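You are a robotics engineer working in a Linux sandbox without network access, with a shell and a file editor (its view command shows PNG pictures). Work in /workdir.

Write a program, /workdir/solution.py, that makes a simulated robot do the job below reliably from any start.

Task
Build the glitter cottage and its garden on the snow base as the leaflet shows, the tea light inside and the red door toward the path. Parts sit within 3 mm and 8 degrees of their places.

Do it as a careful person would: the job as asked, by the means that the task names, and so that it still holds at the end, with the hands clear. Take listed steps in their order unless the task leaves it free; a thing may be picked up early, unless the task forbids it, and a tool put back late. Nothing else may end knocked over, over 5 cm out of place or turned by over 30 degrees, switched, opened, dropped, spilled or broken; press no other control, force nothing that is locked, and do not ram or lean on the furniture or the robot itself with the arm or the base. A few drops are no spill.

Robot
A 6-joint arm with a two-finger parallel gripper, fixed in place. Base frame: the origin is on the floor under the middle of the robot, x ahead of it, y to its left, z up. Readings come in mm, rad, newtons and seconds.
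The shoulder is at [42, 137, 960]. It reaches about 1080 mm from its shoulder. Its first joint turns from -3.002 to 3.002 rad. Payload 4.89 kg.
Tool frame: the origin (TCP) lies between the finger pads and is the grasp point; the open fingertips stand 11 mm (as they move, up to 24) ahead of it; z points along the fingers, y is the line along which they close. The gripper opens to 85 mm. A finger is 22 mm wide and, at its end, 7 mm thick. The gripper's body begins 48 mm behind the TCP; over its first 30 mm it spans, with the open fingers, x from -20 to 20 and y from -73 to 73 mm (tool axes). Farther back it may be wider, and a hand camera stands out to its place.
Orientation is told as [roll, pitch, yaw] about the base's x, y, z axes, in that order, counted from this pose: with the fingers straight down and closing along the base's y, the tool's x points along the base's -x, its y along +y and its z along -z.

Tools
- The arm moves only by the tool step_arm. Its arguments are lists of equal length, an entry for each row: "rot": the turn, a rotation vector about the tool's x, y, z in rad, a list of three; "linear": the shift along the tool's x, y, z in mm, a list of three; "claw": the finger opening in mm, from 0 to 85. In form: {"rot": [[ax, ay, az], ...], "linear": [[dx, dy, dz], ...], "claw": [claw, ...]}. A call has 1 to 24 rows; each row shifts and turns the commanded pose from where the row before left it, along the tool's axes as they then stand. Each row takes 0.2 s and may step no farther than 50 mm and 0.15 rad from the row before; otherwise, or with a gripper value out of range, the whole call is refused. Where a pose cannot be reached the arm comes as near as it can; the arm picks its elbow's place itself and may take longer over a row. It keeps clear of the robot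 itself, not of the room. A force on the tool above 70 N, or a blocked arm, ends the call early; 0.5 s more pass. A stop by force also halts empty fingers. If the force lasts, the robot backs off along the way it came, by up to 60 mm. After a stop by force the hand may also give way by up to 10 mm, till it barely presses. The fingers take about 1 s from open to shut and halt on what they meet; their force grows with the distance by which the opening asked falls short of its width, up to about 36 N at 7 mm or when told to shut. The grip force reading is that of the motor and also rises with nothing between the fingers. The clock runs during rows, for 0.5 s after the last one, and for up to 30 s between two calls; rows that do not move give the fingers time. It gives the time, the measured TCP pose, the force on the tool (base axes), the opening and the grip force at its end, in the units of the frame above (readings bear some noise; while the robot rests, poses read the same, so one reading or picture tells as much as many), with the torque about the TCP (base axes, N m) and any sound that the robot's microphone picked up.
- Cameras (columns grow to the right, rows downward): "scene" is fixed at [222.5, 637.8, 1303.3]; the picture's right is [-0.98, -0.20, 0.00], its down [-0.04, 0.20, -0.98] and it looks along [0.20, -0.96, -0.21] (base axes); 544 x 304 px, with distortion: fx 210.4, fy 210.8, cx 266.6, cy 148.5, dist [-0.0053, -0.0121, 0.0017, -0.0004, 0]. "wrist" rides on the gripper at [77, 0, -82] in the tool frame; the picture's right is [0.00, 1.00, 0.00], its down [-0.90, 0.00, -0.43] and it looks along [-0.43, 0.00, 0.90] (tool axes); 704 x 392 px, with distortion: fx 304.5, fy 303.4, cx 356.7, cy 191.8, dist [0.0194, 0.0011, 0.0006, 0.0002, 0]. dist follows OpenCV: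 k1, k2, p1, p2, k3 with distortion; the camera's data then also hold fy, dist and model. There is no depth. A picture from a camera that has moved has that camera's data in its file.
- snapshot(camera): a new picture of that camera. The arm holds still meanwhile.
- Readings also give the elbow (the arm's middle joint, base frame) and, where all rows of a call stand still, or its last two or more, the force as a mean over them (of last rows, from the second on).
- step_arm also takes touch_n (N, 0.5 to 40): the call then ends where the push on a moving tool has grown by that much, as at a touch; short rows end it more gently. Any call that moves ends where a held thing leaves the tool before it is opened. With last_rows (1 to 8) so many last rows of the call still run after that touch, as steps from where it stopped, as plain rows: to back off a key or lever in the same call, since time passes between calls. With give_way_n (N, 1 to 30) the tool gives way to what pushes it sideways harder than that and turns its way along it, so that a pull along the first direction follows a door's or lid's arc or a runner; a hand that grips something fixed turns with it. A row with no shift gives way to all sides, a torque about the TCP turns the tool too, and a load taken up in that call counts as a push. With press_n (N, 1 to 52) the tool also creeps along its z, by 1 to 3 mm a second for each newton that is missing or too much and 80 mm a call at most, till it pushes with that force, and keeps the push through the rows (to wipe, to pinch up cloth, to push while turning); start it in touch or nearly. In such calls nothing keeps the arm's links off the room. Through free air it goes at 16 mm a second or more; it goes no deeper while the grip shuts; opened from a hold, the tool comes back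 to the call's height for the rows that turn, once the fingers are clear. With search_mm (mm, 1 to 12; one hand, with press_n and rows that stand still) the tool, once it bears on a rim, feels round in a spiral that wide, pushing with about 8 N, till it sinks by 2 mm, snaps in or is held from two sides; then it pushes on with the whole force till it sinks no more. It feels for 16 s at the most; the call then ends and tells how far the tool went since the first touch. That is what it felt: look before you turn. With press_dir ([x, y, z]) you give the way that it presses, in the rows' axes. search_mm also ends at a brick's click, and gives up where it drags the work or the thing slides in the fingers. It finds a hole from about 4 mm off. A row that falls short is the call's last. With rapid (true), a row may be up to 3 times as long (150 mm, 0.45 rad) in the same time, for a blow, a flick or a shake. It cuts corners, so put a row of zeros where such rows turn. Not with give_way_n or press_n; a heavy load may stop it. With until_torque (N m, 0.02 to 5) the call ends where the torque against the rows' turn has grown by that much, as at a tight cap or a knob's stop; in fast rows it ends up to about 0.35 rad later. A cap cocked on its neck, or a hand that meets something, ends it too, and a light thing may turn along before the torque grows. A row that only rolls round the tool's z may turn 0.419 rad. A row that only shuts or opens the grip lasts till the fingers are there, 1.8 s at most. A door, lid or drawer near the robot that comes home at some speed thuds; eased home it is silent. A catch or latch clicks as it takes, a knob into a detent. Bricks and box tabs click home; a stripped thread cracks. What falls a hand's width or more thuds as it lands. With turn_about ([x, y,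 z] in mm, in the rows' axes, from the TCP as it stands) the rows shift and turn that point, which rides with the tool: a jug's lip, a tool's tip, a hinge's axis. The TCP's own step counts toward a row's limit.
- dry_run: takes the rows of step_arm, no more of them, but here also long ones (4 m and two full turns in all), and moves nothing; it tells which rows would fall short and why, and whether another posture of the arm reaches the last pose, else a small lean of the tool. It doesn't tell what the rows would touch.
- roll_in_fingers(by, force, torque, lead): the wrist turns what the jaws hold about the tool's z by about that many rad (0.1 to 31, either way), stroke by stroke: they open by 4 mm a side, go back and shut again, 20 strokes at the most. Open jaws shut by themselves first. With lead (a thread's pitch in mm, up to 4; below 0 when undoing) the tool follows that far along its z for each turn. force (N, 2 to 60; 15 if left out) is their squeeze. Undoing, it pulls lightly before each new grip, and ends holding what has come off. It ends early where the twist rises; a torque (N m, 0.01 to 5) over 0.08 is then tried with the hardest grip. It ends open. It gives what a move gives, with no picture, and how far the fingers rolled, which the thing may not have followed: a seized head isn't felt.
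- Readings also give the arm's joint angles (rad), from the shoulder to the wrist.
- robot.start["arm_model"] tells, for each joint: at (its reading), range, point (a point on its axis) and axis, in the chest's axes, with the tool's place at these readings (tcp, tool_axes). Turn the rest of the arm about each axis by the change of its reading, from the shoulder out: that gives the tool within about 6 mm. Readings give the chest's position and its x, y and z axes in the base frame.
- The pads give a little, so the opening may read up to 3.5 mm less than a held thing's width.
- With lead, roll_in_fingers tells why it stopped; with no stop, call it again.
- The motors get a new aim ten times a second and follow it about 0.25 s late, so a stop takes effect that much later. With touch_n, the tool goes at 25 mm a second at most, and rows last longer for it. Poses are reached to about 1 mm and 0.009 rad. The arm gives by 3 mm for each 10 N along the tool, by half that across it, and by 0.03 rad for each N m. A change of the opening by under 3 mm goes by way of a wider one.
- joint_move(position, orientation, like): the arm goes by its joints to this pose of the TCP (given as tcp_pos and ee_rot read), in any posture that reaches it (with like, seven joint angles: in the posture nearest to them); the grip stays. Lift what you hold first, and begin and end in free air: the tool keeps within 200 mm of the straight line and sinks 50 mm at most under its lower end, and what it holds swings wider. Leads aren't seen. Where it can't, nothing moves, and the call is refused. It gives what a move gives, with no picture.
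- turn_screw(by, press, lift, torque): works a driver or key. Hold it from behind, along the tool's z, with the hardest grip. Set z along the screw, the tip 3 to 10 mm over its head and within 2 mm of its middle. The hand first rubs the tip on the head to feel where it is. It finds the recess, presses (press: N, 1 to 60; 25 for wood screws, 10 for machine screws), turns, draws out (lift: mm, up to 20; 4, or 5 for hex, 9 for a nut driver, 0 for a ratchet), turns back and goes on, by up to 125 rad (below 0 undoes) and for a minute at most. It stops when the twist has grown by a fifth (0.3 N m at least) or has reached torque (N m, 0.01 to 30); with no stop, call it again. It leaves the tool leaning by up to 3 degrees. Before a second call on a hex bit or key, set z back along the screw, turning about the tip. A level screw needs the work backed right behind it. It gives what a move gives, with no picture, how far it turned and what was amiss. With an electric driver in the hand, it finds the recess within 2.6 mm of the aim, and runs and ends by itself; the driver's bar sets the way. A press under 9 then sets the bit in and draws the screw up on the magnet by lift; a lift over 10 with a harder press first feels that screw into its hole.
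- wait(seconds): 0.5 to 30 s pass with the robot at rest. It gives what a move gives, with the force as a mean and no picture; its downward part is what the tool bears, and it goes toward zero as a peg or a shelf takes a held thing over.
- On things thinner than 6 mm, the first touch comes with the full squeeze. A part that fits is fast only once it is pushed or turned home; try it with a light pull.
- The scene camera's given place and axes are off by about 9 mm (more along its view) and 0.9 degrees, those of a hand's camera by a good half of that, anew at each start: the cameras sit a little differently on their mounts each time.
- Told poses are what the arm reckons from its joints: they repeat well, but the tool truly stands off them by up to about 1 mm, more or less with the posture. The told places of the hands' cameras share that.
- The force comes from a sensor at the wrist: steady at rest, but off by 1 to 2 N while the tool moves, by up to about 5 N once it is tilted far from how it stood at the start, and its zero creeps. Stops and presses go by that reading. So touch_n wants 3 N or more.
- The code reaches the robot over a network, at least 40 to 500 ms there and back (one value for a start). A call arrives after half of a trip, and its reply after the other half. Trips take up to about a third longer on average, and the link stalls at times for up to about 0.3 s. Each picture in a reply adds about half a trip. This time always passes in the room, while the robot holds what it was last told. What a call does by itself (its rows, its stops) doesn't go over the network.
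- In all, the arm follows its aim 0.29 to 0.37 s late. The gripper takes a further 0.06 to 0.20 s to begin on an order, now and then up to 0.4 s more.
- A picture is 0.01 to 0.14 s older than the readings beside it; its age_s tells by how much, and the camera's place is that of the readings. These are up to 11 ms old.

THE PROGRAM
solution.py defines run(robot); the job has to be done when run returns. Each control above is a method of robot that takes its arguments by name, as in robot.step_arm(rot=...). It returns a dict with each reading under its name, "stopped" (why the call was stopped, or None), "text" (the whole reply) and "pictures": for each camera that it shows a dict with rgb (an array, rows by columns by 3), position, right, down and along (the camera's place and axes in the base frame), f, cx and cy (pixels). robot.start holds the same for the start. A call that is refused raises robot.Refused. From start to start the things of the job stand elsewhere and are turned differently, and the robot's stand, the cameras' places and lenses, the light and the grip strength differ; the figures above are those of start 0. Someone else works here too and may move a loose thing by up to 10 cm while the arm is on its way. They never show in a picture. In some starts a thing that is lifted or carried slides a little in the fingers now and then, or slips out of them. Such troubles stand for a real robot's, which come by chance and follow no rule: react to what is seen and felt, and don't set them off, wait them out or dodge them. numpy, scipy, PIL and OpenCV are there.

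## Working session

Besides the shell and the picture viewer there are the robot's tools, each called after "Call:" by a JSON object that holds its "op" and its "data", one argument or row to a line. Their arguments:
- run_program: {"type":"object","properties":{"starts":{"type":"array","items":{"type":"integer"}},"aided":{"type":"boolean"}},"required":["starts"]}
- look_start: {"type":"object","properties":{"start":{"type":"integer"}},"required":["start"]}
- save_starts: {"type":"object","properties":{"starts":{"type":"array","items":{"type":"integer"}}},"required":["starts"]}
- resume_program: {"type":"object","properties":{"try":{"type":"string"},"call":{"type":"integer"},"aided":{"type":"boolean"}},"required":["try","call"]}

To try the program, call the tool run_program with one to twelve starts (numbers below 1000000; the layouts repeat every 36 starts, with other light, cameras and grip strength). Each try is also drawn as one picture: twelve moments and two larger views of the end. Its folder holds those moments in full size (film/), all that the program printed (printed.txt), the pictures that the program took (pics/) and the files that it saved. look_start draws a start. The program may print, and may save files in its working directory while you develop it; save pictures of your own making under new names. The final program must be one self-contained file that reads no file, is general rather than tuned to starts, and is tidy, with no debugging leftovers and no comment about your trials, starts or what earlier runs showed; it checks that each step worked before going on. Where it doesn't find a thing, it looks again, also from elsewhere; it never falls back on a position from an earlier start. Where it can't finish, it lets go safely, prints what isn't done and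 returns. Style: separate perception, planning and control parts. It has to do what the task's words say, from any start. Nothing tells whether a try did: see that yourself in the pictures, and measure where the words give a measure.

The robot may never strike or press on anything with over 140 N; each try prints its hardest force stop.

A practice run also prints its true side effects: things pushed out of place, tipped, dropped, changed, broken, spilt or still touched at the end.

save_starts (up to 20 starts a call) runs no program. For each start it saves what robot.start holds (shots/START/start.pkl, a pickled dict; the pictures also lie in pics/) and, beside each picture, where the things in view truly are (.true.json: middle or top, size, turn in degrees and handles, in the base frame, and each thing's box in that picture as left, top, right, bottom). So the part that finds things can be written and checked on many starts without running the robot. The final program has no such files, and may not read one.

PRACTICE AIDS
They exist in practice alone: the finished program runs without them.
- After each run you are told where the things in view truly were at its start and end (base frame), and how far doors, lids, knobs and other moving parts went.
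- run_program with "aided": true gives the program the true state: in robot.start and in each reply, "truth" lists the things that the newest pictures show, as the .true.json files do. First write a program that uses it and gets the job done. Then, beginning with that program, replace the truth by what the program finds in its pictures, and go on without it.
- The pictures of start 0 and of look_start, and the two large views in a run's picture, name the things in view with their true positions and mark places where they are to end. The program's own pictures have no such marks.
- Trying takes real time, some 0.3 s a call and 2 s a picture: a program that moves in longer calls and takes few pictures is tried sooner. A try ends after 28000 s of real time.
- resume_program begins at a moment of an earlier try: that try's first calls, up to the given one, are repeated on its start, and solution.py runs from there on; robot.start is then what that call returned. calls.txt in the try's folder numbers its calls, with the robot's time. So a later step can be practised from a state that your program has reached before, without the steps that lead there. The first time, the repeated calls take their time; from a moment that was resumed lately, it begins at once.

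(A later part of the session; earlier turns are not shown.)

```bash
cd /workdir; cat src/70_arm.py src/75_cell.py dev/wrap.py dev/build.sh dev/ed.py
```

```text
# =============================================================================
# Control
# =============================================================================

class Arm:
    """Moves the arm through lists of poses, and takes pictures."""

    def __init__(self, robot):
        self.robot = robot
        self.reply = robot.start
        self.aim = self.pose
        self.claw = WIDE_OPEN
        picture = robot.start["pictures"]["wrist"]
        self.mount = inverse(self.pose) @ told_camera(picture)
        self.view = View(picture, self.pose, self.mount, self.opening)

    @property
    def pose(self):
        return told_pose(self.reply)

    @property
    def opening(self):
        return self.reply["opening"]

    @property
    def force(self):
        return np.array(self.reply.get("mean force", self.reply["contact_force"]))

    @property
    def holding(self):
        return self.reply["finger_force"] > 4 and self.opening > max(self.claw, 0.7) + 0.5

    @property
    def touched(self):
        """Whether the last move ended at a light touch."""
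        return "as much as was asked" in (self.reply["stopped"] or "")

    def follow(self, poses, rest=1, **options):
        """Goes through the poses and rests. Tells why it was stopped, or None."""
        poses = list(poses) + [poses[-1] if len(poses) else self.aim] * rest
        for first in range(0, len(poses), 24):
            batch = poses[first:first + 24]
            rows = np.array([as_six(inverse(a) @ b) for a, b in zip([self.aim] + batch, batch)])
            try:
                self.reply = self.robot.step_arm(rot=rows[:, 3:].tolist(), linear=rows[:, :3].tolist(),
                                                 claw=[self.claw] * len(batch), **options)
            except self.robot.Refused as refusal:
                return f"a move was refused: {refusal}"
            distance, angle = gap_between(batch[-1], self.pose)
            astray = distance > 10 or angle > 0.06
            self.aim = self.pose if self.reply["stopped"] or astray else batch[-1]
            if self.reply["stopped"] or astray:
                return self.reply["stopped"] or "the arm fell short"
        return None

    def shift(self, shift, step=20.0, **options):
        return self.follow(line_of_poses(self.aim, shifted(self.aim, shift), step), **options)

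    def correct(self, goal, step=20.0, **options):
        """Goes straight to a goal, allowing for how far the arm now stands off its aim."""
        aim = frame(self.aim[:3, 3] + goal[:3, 3] - self.pose[:3, 3], goal[:3, :3] @ self.pose[:3, :3].T @ self.aim[:3, :3])
        return self.follow(line_of_poses(self.aim, aim, step), **options)

    def settle(self, point, goal, tolerance):
        """Brings a point of the tool over a goal, more finely than the arm's smallest step.

        A correction of less than a millimetre is ignored by the arm, but after a small detour along
        one axis it lands anew on that axis. tolerance is a matrix that maps errors (x, y) to a size of 1.
        Gives the number of moves that it took.
        """
        bias = np.zeros((2, 2))
        for attempt in range(24):
            error = (apply(self.pose, point) - goal)[:2]
            if norm(tolerance @ error) < 1 + attempt / 20:
                break
            radial = unit(self.pose[:2, 3])
            axes = np.array([radial, [-radial[1], radial[0]]])
            parts = axes @ error
            axis = np.argmax(norm(axes @ tolerance.T) * abs(parts))
            bias[axis] += 1
            way = np.r_[axes[axis], 0]
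            end = shifted(self.aim, -way * parts[axis] / (1 if abs(parts[axis]) > 0.8 else 1 + bias[axis, 0] / 2))
            detour = shifted(end, way * (3 + 0.37 * (attempt % 5)))
            if self.follow([detour, detour, end], rest=1):
                break
        note("   settled", attempt, error)  #DBG
        return attempt

    def grip(self, claw):
        self.claw = float(np.clip(claw, 0, WIDE_OPEN))
        self.follow([], rest=3)

    def picture(self):
        picture = self.robot.snapshot(camera="wrist")["pictures"]["wrist"]
        self.view = View(picture, self.pose, self.mount, self.opening, self.view)
        return self.view


class Cell:
    """The arm, the scene and the grasp: moves and looks that keep the three in step."""

    def __init__(self, robot):
        self.start = robot.start
        self.arm = Arm(robot)
        self.scene = Scene()
        self.motion = Motion(Kinematics(robot.start), self.scene)
        self.grasp = None
        self.surveys = 0

    @property
    def held(self):
        return self.grasp.part if self.grasp else None

    @property
    def load(self):
        return (self.held, self.grasp.pose) if self.grasp else None

    def expect(self, stop=None, touch_is_fine=False):
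        """Raises Trouble if a move was stopped or the held part has left the hand."""
        part = self.held
        if part and ("left the tool" in (stop or "") or not self.arm.holding):
            self.grasp = None
            part.forget()
            raise Surprise(f"the {part.name} slipped out of the fingers")
        if part:
            part.pose = self.arm.pose @ self.grasp.pose
        if stop and not (touch_is_fine and self.arm.touched):
            raise Surprise(stop)

    def go(self, poses, **options):
        self.arm.aim = self.arm.pose
        self.expect(self.arm.follow(poses, **options))

    def travel(self, goal):
        """Goes to a pose by a clear way; a hand that is hemmed in first backs out upward, by feel."""
        arm, motion = self.arm, self.motion
        opening = max(arm.claw, arm.opening)
        route = motion.route(arm.pose, goal, opening, self.load)
        if not route and arm.pose[2, 3] < self.scene.table.height + 200:
            arm.aim = arm.pose
            self.expect(arm.shift(way_up(arm.pose) * 50, 5, touch_n=8))
            route = motion.route(arm.pose, goal, opening, self.load)
        if not route:
            raise Trouble("no clear way for the arm")
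        self.go(route)

    def confirm(self, thing, views, reach=6.0):
        if not self.scene.refit(thing, views, reach):
            if isinstance(thing, Part):
                self.scene.doubted.add(thing.kind)
                thing.seat = thing.holder = None
            raise Surprise(f"the {thing.name} is not where it was")

    def look(self):
        self.expect()
        return self.arm.picture()

    def find_table(self):
        """Rises, and looks from higher up till the table, the base and the leaflet are found."""
        arm, scene, kinematics = self.arm, self.scene, self.motion.kinematics
        ground = green_ground([arm.view, View(self.start["pictures"]["scene"])], USUAL_TABLE_HEIGHT)
        bearing = np.arctan2(*np.median(ground, axis=0)[::-1]) if len(ground) else 0.0
        wrist = np.r_[arm.pose[:2, 3], kinematics.origin[2] + 520]
        views = []
        for yaw in (bearing, bearing + 0.7, bearing - 0.7):
            rotation = hand_rotation(yaw, 0.25)
            self.go(kinematics.sweep(arm.pose, frame(wrist + kinematics.tool_length * rotation[:, 2], rotation)))
            views.append(self.look())
            if len(green_ground(views, USUAL_TABLE_HEIGHT)) > 6000:
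                break
        else:
            raise Trouble("the table is not in sight")
        for side in (0.15, -0.15, 0.4, -0.4):
            scene.table = table = Table.around(green_ground(views, USUAL_TABLE_HEIGHT), USUAL_TABLE_HEIGHT)
            pose = self.motion.overlook(table.point(-1.15, side, 560), table.point(0.15, side), arm.mount)
            self.go(kinematics.sweep(arm.pose, pose))
            views.append(self.look())
            for rise in (0, -30, 30, -60, 60) if side != 0.15 else ():
                height = USUAL_TABLE_HEIGHT + rise
                scene.table = Table.around(green_ground(views, height), height)
                search = Search(views[-2:], scene.table)
                if scene.find_base(search, 12):
                    search.explain([scene.base])
                    if scene.find_leaflet(search):
                        return views
        raise Trouble("the snow base and the leaflet are not in sight")

    def calibrate(self, far_views):
        """Looks at the base from several sides to learn how the camera sits on the hand."""
        scene = self.scene
        poses = self.motion.viewpoints(scene.base.pose[:3, 3], (210, 270), (0.15, 0.5, 0.8), self.arm.mount, headroom=125)
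        if len(poses) < 5:
            raise Trouble("no room to look at the snow base")
        distances = norm((poses @ self.arm.mount)[:, :3, 3] - scene.base.pose[:3, 3])
        chosen, novelty = [], np.full(len(poses), 1.0)
        for _ in range(5):
            chosen.append(poses[np.argmax(novelty / distances ** 2)])
            novelty = np.minimum(novelty if len(chosen) > 1 else np.inf, norm(norm(poses[:, :3, :3] - chosen[-1][:3, :3])))
        views = []
        for index in np.argsort(self.motion.kinematics.solve(chosen)[0][:, 5]):
            self.travel(chosen[index])
            views.append(self.look())
        told_mount = self.arm.mount.copy()
        support = calibrate(scene.base, views, [scene.base_in(view) for view in views])
        note("calibrated", support, self.arm.mount[:3, 3], scene.base.pose[:3, 3])  #DBG
        if support < 0.8:
            self.arm.mount[:] = told_mount
            raise Trouble("the pictures of the snow base do not agree")
        height = scene.base.pose[2, 3] - BASE_HEIGHT
        scene.table = Table.around(green_ground(far_views, height), height)

    def look_around(self, target, count, distances, tilts, headroom):
        """Yields so many views of a point, each from as new a side as the arm reaches."""
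        poses = self.motion.viewpoints(target, distances, tilts, self.arm.mount, headroom=headroom)
        if not len(poses):
            poses = self.motion.viewpoints(target, (260, 320, 380), (0.3, 0.6, 0.9), self.arm.mount, headroom=headroom)
        cameras = poses.reshape(-1, 4, 4) @ self.arm.mount
        merits = np.array([-norm(camera[:3, 3] - target) / 400 - 0.2 * abs(camera[2, 0])
                           - 0.4 * (cast(self.scene.things(), camera[:3, 3], camera[None, :3, 2])[0][0]
                                    < norm(camera[:3, 3] - target) - 25) for camera in cameras])
        novelty = np.ones(len(poses))
        for _ in range(min(count, len(poses))):
            best = np.argmax(novelty + merits)
            novelty = np.minimum(novelty, norm(cameras[:, :3, 2] - cameras[best, :3, 2]) / 1.5)
            self.travel(poses[best])
            yield self.look()

    def survey(self):
        """Looks over the whole table, each time from somewhere else, and finds everything on it."""
        scene, table, views = self.scene, self.scene.table, []
        drift = (0.0, 0.3, -0.25)[self.surveys % 3]
        self.surveys += 1
        for eye, target in (((-1.1, 0.55, 420), (-0.1, 0.5)), ((-0.6, 0.05, 440), (0.05, 0.0)),
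                            ((-1.0, -0.35, 400), (-0.1, -0.5)), ((-0.4, -0.45, 380), (0.25, -0.6))):
            depth = max(eye[0] + drift, -0.7 if self.grasp else -2)
            eye = table.point(depth, eye[1] * (1 - abs(drift)), eye[2] + 100 * abs(drift))
            self.travel(self.motion.overlook(eye, table.point(*target), self.arm.mount))
            views.append(self.look())
            if self.grasp:
                views[-1].load = [apply(self.grasp.pose, piece.corners) for piece in self.held.solid.pieces]
            else:
                self.arm.claw = WIDE_OPEN
        if not scene.find_all(views, self.held):
            raise Trouble("the base, the rack or the leaflet is not in sight")
        for part in scene.parts if not self.grasp else ():
            if part.pose is None or part.kind in scene.doubted and not part.holder:
                self.find_fallen(part, views)
        scene.doubted.clear()

    def find_fallen(self, part, far_views):
        """Looks closely at the likeliest places for a part that does not stand as it should."""
        seeds = [] if part.pose is None else [part.centre]
        part.forget()
        for seed in itertools.islice(itertools.chain(seeds, self.scene.hunt(part, far_views).seeds()), 3):
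            note("  seed", part.name, seed)  #DBG
            views = list(self.look_around(seed, 3, (190, 240), (0.15, 0.45, 0.75), 110))
            if views and self.scene.find_fallen(part, seed, views):
                return

    def find_nose(self, snowman):
        """Looks at the snowman from one side after another till its nose shows."""
        views = []
        for view in self.look_around(snowman.centre, 4, (150, 200), (0.6, 0.85), 80):
            views.append(view)
            self.confirm(snowman, views)
            snowman.nose_seen = self.scene.find_nose(snowman, views) > 0.8
            if snowman.nose_seen:
                return

    def inspect(self):
        """Looks at the build from three sides. Tells whether every part that shows is in its seat."""
        scene = self.scene
        views = list(self.look_around(scene.base.pose[:3, 3] + UP * 30, 3, (260, 310), (0.6, 0.9), 150))
        self.confirm(scene.base, views)
        scene.align(scene.base.pose, views)
        for part in scene.parts[::-1]:
            scene.verify(part, views, close=True)
        return all(part.home for part in scene.parts)

    def stand_clear(self):
        table = self.scene.table
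        self.travel(self.motion.overlook(table.point(-1.0, 0, 420), table.point(0, 0), self.arm.mount))


import pickle as _pk, time as _time, traceback as _tb
np.set_printoptions(precision=2, suppress=True, linewidth=200)
_LOG = []; _NOTES = []
def note(*a):
    _NOTES.append(f"[{len(_LOG)}] " + " ".join("%.2f" % x if isinstance(x, (float, np.floating)) else str(x) for x in a))
    if a[0] == "TROUBLE" and sum("TROUBLE" in n for n in _NOTES) >= _MOST: raise KeyboardInterrupt("too many troubles")
    if _ECHO: print(_NOTES[-1])
_ECHO = False; _MOST = 30
def off(a, b):
    s = as_six(inverse(a) @ b)
    return "(%.2f %.2f %.2f | %.0f %.0f %.0f)" % (*s[:3], *(1000 * s[3:]))
def _strip(r):
    r = dict(r); r["pictures"] = {k: {a: b for a, b in p.items() if a != "rgb"} for k, p in (r.get("pictures") or {}).items()}
    return r
class _Rec:
    def __init__(s, r): s._r = r; s.start = r.start; s.Refused = r.Refused
    def __getattr__(s, n):
        def f(**k):
            r = getattr(s._r, n)(**k); _LOG.append((n, k, _strip(r)))
            if r.get("stopped") or r.get("sound"): note("   !!", r.get("stopped"), r.get("sound"))
            return r
        return f
_STATES = {}
def _state(c):
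    sc = c.scene; big = [sc.base, sc.rack, sc.leaflet]; g = c.grasp; t = sc.table
    return dict(mount=c.arm.mount.copy(), hand=c.arm.pose, opening=c.arm.opening, grey=c.arm.view.grey, gain=c.arm.view.gain,
                table=t and (t.pose, t.half, t.walled_side, t.wall_gaps), poses=[x.pose for x in big + sc.parts],
                holders=[big.index(p.holder) if p.holder else None for p in sc.parts],
                seats=[LEAFLET_ORDER.index(p.seat) if p.seat else None for p in sc.parts],
                grasp=g and dict(part=sc.parts.index(g.part), grip=dict(vars(g.grip)), pose=g.pose, anchor=g.anchor), by=[f.name for f in _tb.extract_stack()[-6:-2]])
_look = Cell.look
def _look_noted(c):
    v = _look(c); _STATES[len(_LOG)] = _state(c); return v
Cell.look = _look_noted
_DROP = 0.3; _dropped = set(); _skip = set(); _rng = []
_travel = Cell.travel
def _travel_dropping(c, goal):
    if not _rng: _rng.append(np.random.default_rng(int(abs(c.start["tcp_pos"][0] * 1000 + c.start["tcp_pos"][1] * 10)) + _SEED))
    if c.grasp and c.held not in _dropped and _tb.extract_stack()[-2].name == "put":
        _dropped.add(c.held)
        route = _rng[0].random() < _DROP and c.motion.route(c.arm.pose, goal, c.arm.opening, c.load)
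        if route:
            k = int(_rng[0].integers(1, len(route))); c.go(route[:k], rest=0); note("DROP", c.held.name, c.held.centre)
            c.arm.claw = c.grasp.grip.width + 5; c.arm.follow(route[k:k + 3], rest=3); p = c.held; c.grasp = None; p.forget()
            raise Surprise(f"the {p.name} was dropped")
    _travel(c, goal)
Cell.travel = _travel_dropping
_build = Job.build
def _build_on(j):
    while True:
        r = _build(j)
        if not (r and _DROP and j.open_seats): return r
        s = j.open_seats[0]; i = LEAFLET_ORDER.index(s); note("SKIP", s.kind.name, r); print("SKIP", s.kind.name, r[:60])
        if j.cell.grasp: j.finish()
        _skip.update(LEAFLET_ORDER[i:6] if 0 < i < 3 else [s])
Job.build = _build_on
Job.open_seats = property(lambda j: [s for s in LEAFLET_ORDER if not j.scene.is_filled(s) and s not in _skip])
_inspect = Cell.inspect
Cell.inspect = lambda c: True if _skip else _inspect(c)
_SEED = 0
_run = run
def run(robot):
    try: _run(_Rec(robot))
    except BaseException:
        note(_tb.format_exc()); print(_tb.format_exc()[-90:])
    finally:
        _pk.dump((_strip(robot.start), _LOG), open("log.pkl", "wb")); _pk.dump(_STATES, open("states.pkl", "wb")); open("notes.txt", "w").write("\n".join(_NOTES) + "\n")
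        print("cpu", round(_time.process_time()))
cd /workdir
if [ "$1" = final ]; then cat src/*.py | grep -v '#DBG$' > solution.py; else cat src/*.py dev/wrap.py > solution.py; fi
python -c "import ast;ast.parse(open('solution.py').read())" && wc -l solution.py
def edit(f,*pairs):
    f='/workdir/src/'+f; s=open(f).read()
    for a,b in zip(pairs[::2],pairs[1::2]):
        assert a in s,a
        s=s.replace(a,b)
    open(f,'w').write(s)
def between(f,a,b,new):
    f='/workdir/src/'+f; s=open(f).read(); i=s.index(a); j=s.index(b,i) if b else len(s)
    open(f,'w').write(s[:i]+new+s[j:])
```

```bash
cd /workdir; cat src/20_view.py src/25_fit.py src/30_table.py; sed -n 138,156p src/40_scene.py
```

```text
# =============================================================================
# Perception: pictures
# =============================================================================

# Each colour: log(green / red), log(green / blue), the spread of these, and the range of
# log brightness against the table's.
COLOURS = {
    "table": (0.45, 0.16, 0.07, -1.7, 0.8),
    "white": (0.0, 0.0, 0.06, 0.8, 3.2),
    "snow": (0.0, 0.03, 0.08, -0.8, 2.0),
    "shade": (0.1, 0.08, 0.1, -4.0, 0.6),
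    "stone": (0.02, -0.04, 0.06, -0.6, 1.3),
    "socket": (-0.15, 0.3, 0.15, -2.5, 1.0),
    "ivory": (-0.11, 0.22, 0.07, -0.9, 2.5),
    "paper": (-0.07, 0.17, 0.09, 0.5, 2.6),
    "straw": (-0.17, 0.42, 0.07, -0.7, 1.3),
    "wood": (-0.44, 0.76, 0.1, -2.0, 1.0),
    "amber": (-0.6, 1.55, 0.2, -1.3, 1.5),
    "carrot": (-0.85, 0.6, 0.2, -1.6, 0.8),
    "pane": (-0.47, 0.95, 0.35, -1.3, 2.1),
    "fir": (0.85, 0.55, 0.1, -2.6, -0.5),
    "blue": (0.62, -0.26, 0.09, -2.0, 1.8),
    "pink": (-0.81, -0.14, 0.11, -2.0, 1.6),
    "red": (-1.45, 0.0, 0.22, -4.0, -0.2),
    "black": (0.05, 0.03, 0.13, -6.0, -1.0),
}
USUAL_GREY = (-0.15, 0.17)


def likeness(tones, colour):
    """How well tones (as View.tones gives them) go with a colour, from 0 to 1."""
    u, v, spread, darkest, brightest = np.moveaxis(np.float32(COLOURS[colour] if isinstance(colour, str) else colour), -1, 0)
    brightness = tones[..., 2]
    spread = spread + 0.08 * np.hypot(u, v) + 0.05 * np.maximum(-1 - brightness, 0)
    off = ((tones[..., 0] - u) ** 2 + (tones[..., 1] - v) ** 2) / spread ** 2
    off += (np.maximum(np.maximum(darkest - brightness, brightness - brightest), 0) / 0.2) ** 2
    return 1 / (1 + (off / 4) ** 2)


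def told_camera(picture):
    return frame(picture["position"], np.array([picture["right"], picture["down"], picture["along"]]).T)


class View:
    """A picture and where it was taken from. All wrist views share one mount, which calibration refines."""

    def __init__(self, picture, hand=None, mount=None, opening=None, before=None):
        self.hand = told_camera(picture) if hand is None else hand
        self.mount = np.eye(4) if mount is None else mount
        self.opening, self.load = opening, []
        self.light = (picture["rgb"].astype(np.float32) / 255) ** 2.2
        self.size = np.array(self.light.shape[1::-1])
        self.focal = np.array([picture["f"], picture.get("fy", picture["f"])])
        self.middle = np.array([picture["cx"], picture["cy"]])
        self.distortion = np.array(picture.get("dist", np.zeros(5)), float)
        soft = cv2.GaussianBlur(self.light, (0, 0), 1.2)
        red, green, blue = np.moveaxis(np.log(soft + 0.002), -1, 0)
        hue = np.stack([green - red, green - blue], -1)
        self.grey = before.grey if before else USUAL_GREY if opening is None else np.median(hue[self.fingers(0)], axis=0)
        hue -= self.grey
        self.green = (hue[..., 0] > 0.34) & (hue.sum(-1) > 0.31) & (abs(hue[..., 1]) < 0.3)
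        self.gain = before.gain if before else np.full(3, 10, np.float32)
        if self.green.mean() > 0.03:
            table = np.exp([-COLOURS["table"][0], 0, -COLOURS["table"][1]])
            self.gain = np.float32(table / np.median(soft[self.green], axis=0))
        self.tones = self.tone(cv2.GaussianBlur(self.light, (0, 0), 0.7))

    def tone(self, light):
        """Hue (two values) and brightness, on a log scale that the table's colour fixes."""
        red, green, blue = np.moveaxis(np.log(np.maximum(light, 0) * self.gain + 0.015), -1, 0)
        return np.stack([green - red, green - blue, green], -1)

    @property
    def pose(self):
        return self.hand @ self.mount

    @property
    def eye(self):
        return self.pose[:3, 3]

    def lens(self, local):
        """Pixels of points given in the camera's frame."""
        k1, k2, p1, p2, k3 = self.distortion
        x, y = np.moveaxis(np.clip(local[..., :2] / np.maximum(local[..., 2:], 1e-3), -1.6, 1.6), -1, 0)
        r2 = x * x + y * y
        swell = 1 + r2 * (k1 + r2 * (k2 + r2 * k3))
        return self.middle + self.focal * np.stack([x * swell + 2 * p1 * x * y + p2 * (r2 + 2 * x * x),
                                                    y * swell + 2 * p2 * x * y + p1 * (r2 + 2 * y * y)], -1)

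    def project(self, points):
        return self.lens(apply(inverse(self.pose), points))

    def rays(self, pixels):
        """Unit directions through pixels, in the base frame."""
        local = np.c_[(pixels - self.middle) / self.focal, np.ones(len(pixels))]
        for _ in range(3):
            local[:, :2] += (pixels - self.lens(local)) / self.focal
        return unit(local) @ self.pose[:3, :3].T

    def within(self, pixels, margin=1):
        return ((pixels >= margin) & (pixels <= self.size - 1 - margin)).all(-1)

    @staticmethod
    def read(image, pixels, smooth=cv2.INTER_LINEAR):
        """Values of an image at a two-dimensional array of pixels."""
        return cv2.remap(image, pixels.astype(np.float32), None, smooth, borderMode=cv2.BORDER_REPLICATE)

    def fingers(self, margin=3):
        """Mask of what the fingers hide, and the load: corners of convex pieces, in the tool frame."""
        mask = np.zeros(self.light.shape[:2], np.uint8)
        if self.opening is not None:
            for outline in [piece.corners for piece in fingers_shape(round(self.opening)).pieces] + self.load:
                corners = apply(inverse(self.mount), outline)
                pixels = self.middle + self.focal * corners[:, :2] / np.maximum(corners[:, 2:], 8)
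                cv2.fillConvexPoly(mask, cv2.convexHull(pixels.round().astype(np.int32)), 1)
        return cv2.dilate(mask, np.ones((2 * margin + 1,) * 2)) > 0


# =============================================================================
# Perception: fitting shapes to pictures
# =============================================================================

@dataclass(eq=False)
class Thing:
    """A solid and where it was last seen."""
    name: str
    solid: Solid
    pose: np.ndarray = None

    @property
    def centre(self):
        return apply(self.pose, self.solid.centre)

    @property
    def corners(self):
        return apply(self.pose, self.solid.corners)

    def at(self, pose):
        return Thing(self.name, self.solid, pose)

    def gap(self, others, most=100.0):
        """How near it comes to any of the others."""
        pairs = [pair for other in others for pair in ((self, other), (other, self))
                 if norm(other.centre - self.centre) < other.solid.radius + self.solid.radius + most]
        return min([most] + [a.solid.distance(apply(inverse(a.pose) @ b.pose, b.solid.probes)).min() for a, b in pairs])


def cast(things, eye, rays):
    """For each ray: how far it goes, the number of the thing it meets (-1 for none), and the colour there."""
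    depth, which, colour = np.full(len(rays), np.inf), np.full(len(rays), -1), np.full(len(rays), "table", "U8")
    for index, thing in enumerate(things):
        reach, piece = thing.solid.cast(apply(inverse(thing.pose), eye), rays @ thing.pose[:3, :3])
        nearer = reach < depth
        depth[nearer], which[nearer], colour[nearer] = reach[nearer], index, thing.solid.colours[piece[nearer]]
    return depth, which, colour


def in_sight(view, points):
    """Pixels of points, and whether each is in the picture and clear of the fingers."""
    pixels = view.project(points)
    clear = view.within(pixels, 4)
    columns, rows = pixels[clear].round().astype(int).T
    clear[clear] = ~view.fingers()[rows, columns]
    return pixels, clear


@dataclass
class Edges:
    """Points on a thing's edges, and where a picture shows each across its edge."""
    view: View
    points: np.ndarray
    pixels: np.ndarray
    normals: np.ndarray
    weights: np.ndarray
    found: np.ndarray

    def misfit(self, pose, camera=None):
        local = apply(inverse(self.view.pose if camera is None else camera) @ pose, self.points)
        return ((self.view.lens(local) - self.pixels) * self.normals).sum(1)


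def expected_edges(view, thing, others):
    """The visible outlines and creases of a thing: samples, pixel normals, weights, and colours on both sides."""
    points, along, faces, pieces, lengths, bare = thing.solid.rims
    planes = thing.solid.planes
    eye = apply(inverse(thing.pose), view.eye)
    facing = (planes[faces][..., :3] * unit(eye - points)[:, None]).sum(-1)
    normals = planes[faces][..., :3]
    crease = bare & (facing.min(1) > 0.15) & ((normals[:, 0] * normals[:, 1]).sum(1) < 0.85)
    world = apply(thing.pose, points)
    pixels, clear = in_sight(view, world)
    keep = clear & (crease | (facing[:, 0] * facing[:, 1] < 0))
    points, along, pieces, lengths, normals, crease, world, pixels = (
        column[keep] for column in (points, along, pieces, lengths, normals, crease, world, pixels))

    tangent = view.project(apply(thing.pose, points + 0.1 * along)) - pixels
    across = unit(tangent)[:, ::-1] * [1, -1]
    rise = normals @ thing.pose[2, :3]
    lower = np.where(rise[:, 0] < rise[:, 1], 1, -1)[:, None] * (normals[:, 0] - normals[:, 1])
    middles = np.array([piece.corners.mean(0) for piece in thing.solid.pieces])[pieces]
    outward = np.where(crease[:, None], lower, unit(points - middles))
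    across *= np.sign(((view.project(apply(thing.pose, points + 0.1 * outward)) - pixels) * across).sum(1))[:, None]

    rays = np.vstack([unit(world - view.eye), view.rays(pixels - 0.7 * across), view.rays(pixels + 1.2 * across)])
    depth, which, colour = (column.reshape(3, -1) for column in cast([thing] + others, view.eye, rays))
    distance = norm(world - view.eye)
    seam = (which[2] == 0) & (colour[2] == colour[1]) & (abs(depth[2] - distance) < 4)
    keep = ((depth[0] > distance - 0.25) & (which[1] == 0) & (colour[1] == thing.solid.colours[pieces])
            & (depth[2] > distance - 4) & (crease | ~seam))
    weights = np.minimum(lengths * norm(tangent) * 10 / 4, 1) * np.where(crease, 0.5, 1)
    return (column[keep] for column in (points, pixels, across, weights, colour[1], colour[2], crease))


def trace(view, thing, others, reach):
    """Looks for each expected edge within reach (mm) of its place."""
    points, pixels, across, weights, inside, outside, crease = expected_edges(view, thing, others)
    if not len(points):
        return Edges(view, points, pixels, across, weights, np.zeros(0, bool))
    reach = max(1.5, reach * view.focal[0] / norm(thing.centre - view.eye))
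    offsets = np.arange(-np.ceil(reach) - 3, np.ceil(reach) + 3.1, 0.5)
    light = view.read(view.light, pixels[:, None] + offsets[:, None] * across[:, None], cv2.INTER_CUBIC)
    sideways = across[:, None, ::-1] * [1, -1]
    for side in (-0.8, 0.8):
        light += view.read(view.light, pixels[:, None] + offsets[:, None] * across[:, None] + side * sideways,
                           cv2.INTER_CUBIC)
    light /= 3
    smooth = ndimage.uniform_filter1d(light, 3, axis=1)
    before, after, offsets = smooth[:, :-8], smooth[:, 8:], offsets[4:-4]

    # The step between the two sides, weighed by the noise in each channel, is steepest on the edge.
    step = unit((after - before) / (after + before + 0.01))
    slope = light[:, 2:] - light[:, :-2]
    left, steep, right = ((slope[:, 3 + k:slope.shape[1] - 3 + k] * step).sum(-1) for k in (-1, 0, 1))
    peak = (steep >= left) & (steep > right) & (steep > 0) & (abs(offsets) <= reach)
    before, after = view.tone(before), view.tone(after)
    contrast = norm((after - before) * [2, 2, 1])
    inner, outer = (np.array([COLOURS[name] for name in names])[:, None] for names in (inside, outside))
    fitting = (0.1 + likeness(before, inner)) * (0.3 + likeness(after, outer))
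    fitting *= np.where(crease[:, None] & (after[..., 2] > before[..., 2]), 0.3, 1)
    merit = peak * (contrast > 0.15) * contrast / (contrast + 0.5) * fitting / (1 + 0.5 * (offsets / reach) ** 2)
    best = np.arange(len(points)), merit.argmax(1)
    fraction = 0.5 * (left - right)[best] / np.minimum((left - 2 * steep + right)[best], -1e-9)
    shift = offsets[best[1]] + 0.5 * np.clip(fraction, -0.5, 0.5)
    return Edges(view, points, pixels + shift[:, None] * across, across, weights, merit[best] > 0.06)


def adjust(misfit, weights, spread, scale, start):
    """Parameters with these spreads about zero that make the misfits (pixels) small, outliers aside."""
    values = start.copy()
    for _ in range(6):
        errors = misfit(values)
        slopes = np.stack([(misfit(values + step) - errors) / 1e-4 for step in 1e-4 * np.eye(len(values))], 1)
        trust = weights / (1 + (errors / scale) ** 2) ** 2 / (0.6 * scale) ** 2
        stiffness = slopes.T @ (slopes * trust[:, None]) + np.diag(1 / spread ** 2)
        values -= np.linalg.solve(stiffness, slopes.T @ (trust * errors) + values / spread ** 2)
    return values


@dataclass
class Fit:
    pose: np.ndarray
    support: float
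    amount: float


def fit(thing, views, others, spread, reach=6.0, pivot=None):
    """Moves a thing, by about spread along and around the pivot's axes, till its edges lie on the pictures'."""
    pivot = thing.pose if pivot is None else pivot
    others = [other for other in others if other is not thing]
    spread, values = np.array(spread, float), np.zeros(6)

    def moved(six):
        return pivot @ nudge(six) @ inverse(pivot) @ thing.pose

    for span in [span for span in (reach, reach * 0.7, reach * 0.45, reach * 0.25) if span > 1] + [1.0, 0.7]:
        traces = [trace(view, thing.at(moved(values)), others, span) for view in views]
        weights = np.concatenate([edges.weights * edges.found for edges in traces])

        def misfit(six):
            return np.concatenate([edges.misfit(moved(six)) for edges in traces])

        values = adjust(misfit, weights, spread, 0.7 * span + 0.1, values)
    amount = sum(edges.weights.sum() for edges in traces)
    return Fit(moved(values), weights @ (abs(misfit(values)) < 1) / max(amount, 1), amount)


def slide_of_plate(view, plate, pivot):
    """How a plate that is seen edge-on has slid in its own plane, about a pivot (both in its frame).

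    The bearings of its ends and corners are compared with the colours and steps along its rim.
    Gives the shift and turn, and how much better they go with the picture than no slide does.
    """
    solid, eye = plate.solid, apply(inverse(plate.pose), view.eye) * [1, 0, 1]
    ahead = unit(pivot - eye)
    aside = np.cross([0, 1, 0], ahead)
    bearings = np.arange(-1.3, 1.3, 0.5 / view.focal[0])
    rays = np.outer(np.cos(bearings), ahead) + np.outer(np.sin(bearings), aside)
    depth = solid.cast(eye, rays)[0]
    depth = np.interp(bearings, bearings[np.isfinite(depth)], depth[np.isfinite(depth)])
    pixels = view.project(apply(plate.pose, eye + rays * depth[:, None]))
    tones = view.read(view.tones, pixels[None])[0]
    lit = np.clip((tones[:, 2] + 2.2) / 0.8, 0, 1) * view.within(pixels, 3)
    extent = np.cumsum((likeness(tones, solid.colours[0]) - 0.35) * lit) / 2
    step = norm(ndimage.gaussian_filter1d(tones * [2, 2, 1], 2, axis=0, order=1))
    grain = np.average(np.minimum(step, 0.02), weights=lit + 1e-6)
    step = 6 * lit * np.maximum(step / (step + 2 * grain) - 0.35, -0.1)

    slides = np.stack(np.meshgrid(np.arange(-6, 6.1, 0.5), 0, np.arange(-28, 2.1, 0.5), 0, np.linspace(-0.3, 0.3, 31), 0), -1)
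    slides = slides.reshape(-1, 6)
    corners = (solid.outline - pivot) @ turn(slides[:, 3:]).transpose(0, 2, 1) + slides[:, None, :3] + pivot - eye
    corners = np.arctan2(corners @ aside, corners @ ahead)
    visible = solid.cast(eye, unit(solid.outline - eye))[0] > norm(solid.outline - eye) - 0.5
    score = (np.interp(corners.max(1), bearings, extent) - np.interp(corners.min(1), bearings, extent)
             + np.interp(corners[:, visible], bearings, step).sum(1) - abs(slides) @ [1, 0, 0.2, 0, 40, 0])
    return slides[score.argmax()], score.max() - score[norm(slides * [1, 0, 1, 0, 40, 0]) < 1.1].max()


def calibrate(base, views, poses):
    """Refines the camera's mount, which the views share, till the poses in which they show the base agree."""
    mount, start = views[0].mount.copy(), base.pose
    spread, values = np.array([6, 6, 6, 0.012, 0.012, 0.012, 20, 20, 20, 0.002, 0.002, 0.1]), np.zeros(12)
    traces = [trace(view, base.at(pose), [], 1.0) for view, pose in zip(views, poses)]
    weights = np.concatenate([edges.weights * edges.found * (abs(edges.misfit(pose)) < 0.7)
                              for edges, pose in zip(traces, poses)])

    def misfit(twelve):
        return np.concatenate([edges.misfit(start @ nudge(twelve[6:]), edges.view.hand @ mount @ nudge(twelve[:6]))
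                               for edges in traces])

    for scale in (40, 10, 2, 0.8):
        values = adjust(misfit, weights, spread, scale, values)
    views[0].mount[:] = mount @ nudge(values[:6])
    base.pose = start @ nudge(values[6:])
    return weights @ (abs(misfit(values)) < 1) / max(sum(edges.weights.sum() for edges in traces), 1)


# =============================================================================
# Perception: the table
# =============================================================================

USUAL_TABLE_HEIGHT = 750.0


def green_ground(views, height):
    """Points (x, y) of the largest patch at this height that some picture shows in the table's hue."""
    step = 4.0
    grid = np.stack(np.meshgrid(np.arange(-300, 1500, step), np.arange(-1300, 1300, step), [height]), -1)[:, :, 0]
    patch = np.zeros(grid.shape[:2], bool)
    for view in views:
        pixels = view.project(grid)
        patch |= (view.read(view.green.astype(np.uint8), pixels, cv2.INTER_NEAREST) > 0) & view.within(pixels)
    patch = ndimage.binary_opening(patch, np.ones((7, 7)))
    groups, count = ndimage.label(ndimage.binary_dilation(patch, iterations=12))
    if not count:
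        return np.zeros((0, 2))
    return grid[patch & (groups == 1 + np.bincount(groups[patch])[1:].argmax())][:, :2]


@dataclass
class Table:
    """The table top: x of its frame points away from the robot, y to the left."""
    pose: np.ndarray
    half: np.ndarray
    walled_side: float = -1.0
    wall_gaps: np.ndarray = field(default_factory=lambda: np.full(2, -4.0))

    @classmethod
    def around(cls, points, height):
        centre, sides, degrees = cv2.minAreaRect(points.astype(np.float32))
        away = np.arctan2(centre[1], centre[0])
        yaw = away + wrap(np.radians(degrees) - away, np.pi / 2)
        swapped = abs(wrap(yaw - np.radians(degrees), np.pi)) > 1
        return cls(upright(*centre, height, yaw), np.array(sides[::-1] if swapped else sides) / 2 + 2)

    @property
    def height(self):
        return self.pose[2, 3]

    @property
    def yaw(self):
        return yaw_of(self.pose)

    def point(self, depth, side, rise=0.0):
        """A point by its shares (-1 to 1) of the table's half depth and half width."""
        return apply(self.pose, [depth * self.half[0], side * self.half[1], rise])

    def margin(self, points):
        """How far points lie inside the table's edges."""
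        return (self.half - abs(apply(inverse(self.pose), points)[..., :2])).min(-1)

    def overhang(self, points):
        """How far points lie beyond the table's back and beyond its end at the wall."""
        return apply(inverse(self.pose), points)[..., :2] * [1, self.walled_side] - self.half

    def wall_room(self, points):
        return (self.wall_gaps - self.overhang(points)).min(-1)

    def learn_walls(self, rack, things):
        """The rack stands at the open end, and the walls are no nearer than the things show."""
        self.walled_side = -np.sign(apply(inverse(self.pose), rack.centre)[1])
        farthest = self.overhang(np.vstack([thing.corners for thing in things])).max(0)
        self.wall_gaps = np.clip(farthest + 2, self.wall_gaps, 8)

    def measure(self, view, others, clean, lifted=True):
        """Takes in a view, which counts for the pose only if it is clean or shows a slide. Gives the support."""
        slid = self.slide_seen(view, others) if lifted else None
        if slid is not None:
            note("  SLID", (slid - self.first) * [1, 1, 1, 1e3, 1e3, 1e3])  #DBG
            self.anchor, self.readings = slid, []
        support, offset = self.fitted(view, others, self.anchor, self.grip.play, 2)
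        note("  held", offset * [1, 1, 1, 1e3, 1e3, 1e3], support)  #DBG
        if clean or not self.readings:
            self.readings.append(offset)
        return support


class Scene:
    """The table and all that is on it, as last seen."""

    def __init__(self):
        self.table = None
```

```bash
cd /workdir/dev; cat st.py t41.py t45.py; cat brief.py
```

```text
"""rebuilds the scene, view and grasp at a logged picture"""
from common import *
from replay import Replay
load("0","1","2","3","4","5","6")
ECHO=False
def note(*a):
    if ECHO: print(*["%.2f"%x if isinstance(x,(float,np.floating)) else x for x in a])
def off(a,b):
    s=as_six(inverse(a)@b); return "(%.2f %.2f %.2f | %.0f %.0f %.0f)"%(*s[:3],*(1000*s[3:]))
class Log:
    def __init__(s,run): s.R=Replay(run); s.S=pickle.load(open(s.R.dir+'/states.pkl','rb')); s.run=run
    def truth(s,i):
        T=s.R.log[i-1][2].get('truth') or []; return T['things'] if isinstance(T,dict) else T
    def view(s,i):
        d=s.S[i]; b=type('B',(),dict(grey=d['grey'],gain=d['gain'])); return View(s.R.picture(i-1),d['hand'],d['mount'],d['opening'],b)
    def scene(s,i):
        d=s.S[i]; sc=Scene(); sc.table=d['table'] and Table(*d['table']); big=[sc.base,sc.rack,sc.leaflet]
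        for t,p in zip(big+sc.parts,d['poses']): t.pose=p
        for p,h,k in zip(sc.parts,d['holders'],d['seats']): p.holder=None if h is None else big[h]; p.seat=None if k is None else LEAFLET_ORDER[k]
        return sc
    def held(s,i,sc):
        d=s.S[i]['grasp']; return d and (sc.parts[d['part']],Grip(**d['grip']),d['pose'])
def bgr(v): return np.clip((v.light*v.gain*.17)**(1/2.2)*255,0,255).astype('u1')[:,:,::-1].copy()
def show(ims,n=2): cv2.imwrite('/workdir/view/a.png',sheet(ims,n))
import sys,pickle,glob,re,numpy as np
from scipy.spatial.transform import Rotation as Ro
np.set_printoptions(precision=2,suppress=True,linewidth=200)
for run in sys.argv[1:]:
  for d in sorted(glob.glob('/workdir/runs/'+run)):
    st,log=pickle.load(open(d+'/log.pkl','rb')); N=open(d+'/notes.txt').read().split('\n'); name=''
    for j,l in enumerate(N):
        m=re.match(r'\[(\d+)\]\s+(.*)',l)
        if not m: continue
        i=int(m.group(1)); t=m.group(2)
        if t.startswith('plan '): name=t[5:17]
        if t.startswith('entry') and any('JAM' in x for x in N[j+1:j+4]):
            r=log[i-1][2]; r0=log[i-2][2]
            f=lambda r:np.array(r.get('mean force',r['contact_force']))
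            F=f(r)-f(r0); T=np.array(r['torque'])-np.array(r0['torque'])
            R=Ro.from_euler('xyz',r['ee_rot']).as_matrix(); yaw=np.arctan2(-R[0,1],R[1,1]); Z=Ro.from_euler('z',-yaw).as_matrix()
            print(d[-11:],i,name,t[6:28],'F',Z@F,'T',Z@T,'pitch %.0f'%np.degrees(r['ee_rot'][1]),(r['stopped'] or '')[:17])
from sim import *
sc,P=setup(17); M=P.motion; t=[p for p in sc.parts if p.kind is TEA_LIGHT][0]
M.brush=6; e=P.errand(t); here=Place(t.rest)
for row in t.kind.rows:
    if 35<pitch(row[0])<60:
        H=np.array([t.rest@g.pose for g in row]); sh=hand_shape(49,36)
        for g,h in zip(row,H):
            y=np.degrees(wrap(yaw_of(h)-np.pi)); Hs=np.array([shifted(h,r*way_up(h)) for r in (0,20,45)])
            if -45<y<-5 and M.comfortable(Hs).all():
                S=M.arm_spheres(Hs); print(pitch(row[0]),g.middle[2],round(y),g.cost<99,M.room(Hs,[(sh,np.eye(4))],e.obstacles).round(1),'arm',M.room(Hs,[],e.obstacles).round(1),'leaf',M.room(Hs,[(sh,np.eye(4))],[sc.leaflet]).round(1))
import sys,re,glob
for d in sorted(glob.glob('/workdir/runs/'+sys.argv[1]+'*'),key=lambda d:int(d.split('start')[-1])):
    print('#####',d.split('/')[-1]); line=''
    try: L=open(d+'/notes.txt').read().split('\n')
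    except Exception as e: print(e); continue
    for l in L:
        m=re.match(r'\[(\d+)\]\s+(.*)',l)
        if not m: continue
        i,t=m.groups(); w=t.split()
        if w[0]=='==': line+=f' |{i} '+(''.join(x[0] for x in w[1:-1]).upper() if len(w)>3 else w[1][:2])+(' t'+w[-1] if w[1]=='end' else '')
        elif w[0]=='calibrated': line+=' cal '+w[1]
        elif w[0]=='plan' and w[1]=='slide': line+=' <slide '+' '.join(w[2:])+'>'
        elif w[0]=='plan':
            k=[j for j,x in enumerate(w) if re.match(r'[\d.]+$|inf',x)][0]
            line+=('' if w[-1]=='seat' else f' <stage {w[k-1]}>')+(f' p{float(w[k+1]):.0f}' if float(w[k+1])>1 else '')
        elif w[0]=='floor' and abs(float(w[1])+float(w[2]))>1.5: line+=' fl'+w[1]+'/'+w[2]
        elif w[0]=='JAM': line+=f' JAM@{i}'
        elif w[0]=='SLID': line+=f' SLID@{i}'
        elif w[0]=='TROUBLE' and 'was dropped' not in t: line+=f' TROUBLE@{i}({" ".join(w[1:])[:60].replace("the ","")})'
        elif w[0]=='odd' and float(w[1])>40: line+=f' odd@{i}:{float(w[1]):.0f}'
        elif w[0]=='!!' and 'as much as' not in t: line+=f' !!@{i} '+t[3:60]+'..'+t[-25:]
        elif w[0]=='Traceback': line+=' TRACE@'+i
        elif w[0]=='DROP': line+=' DROP@'+i
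        elif w[0]=='SKIP': line+=' SKIP@'+i
        elif w[0]=='fallen': line+=f' fallen@{i}(l{float(w[-2]):.0f} r{w[-1]})'
        elif w[0]=='refit' and float(w[-2])<0.5: line+=f' refit?@{i}:'+w[-2]
    print(line)
```

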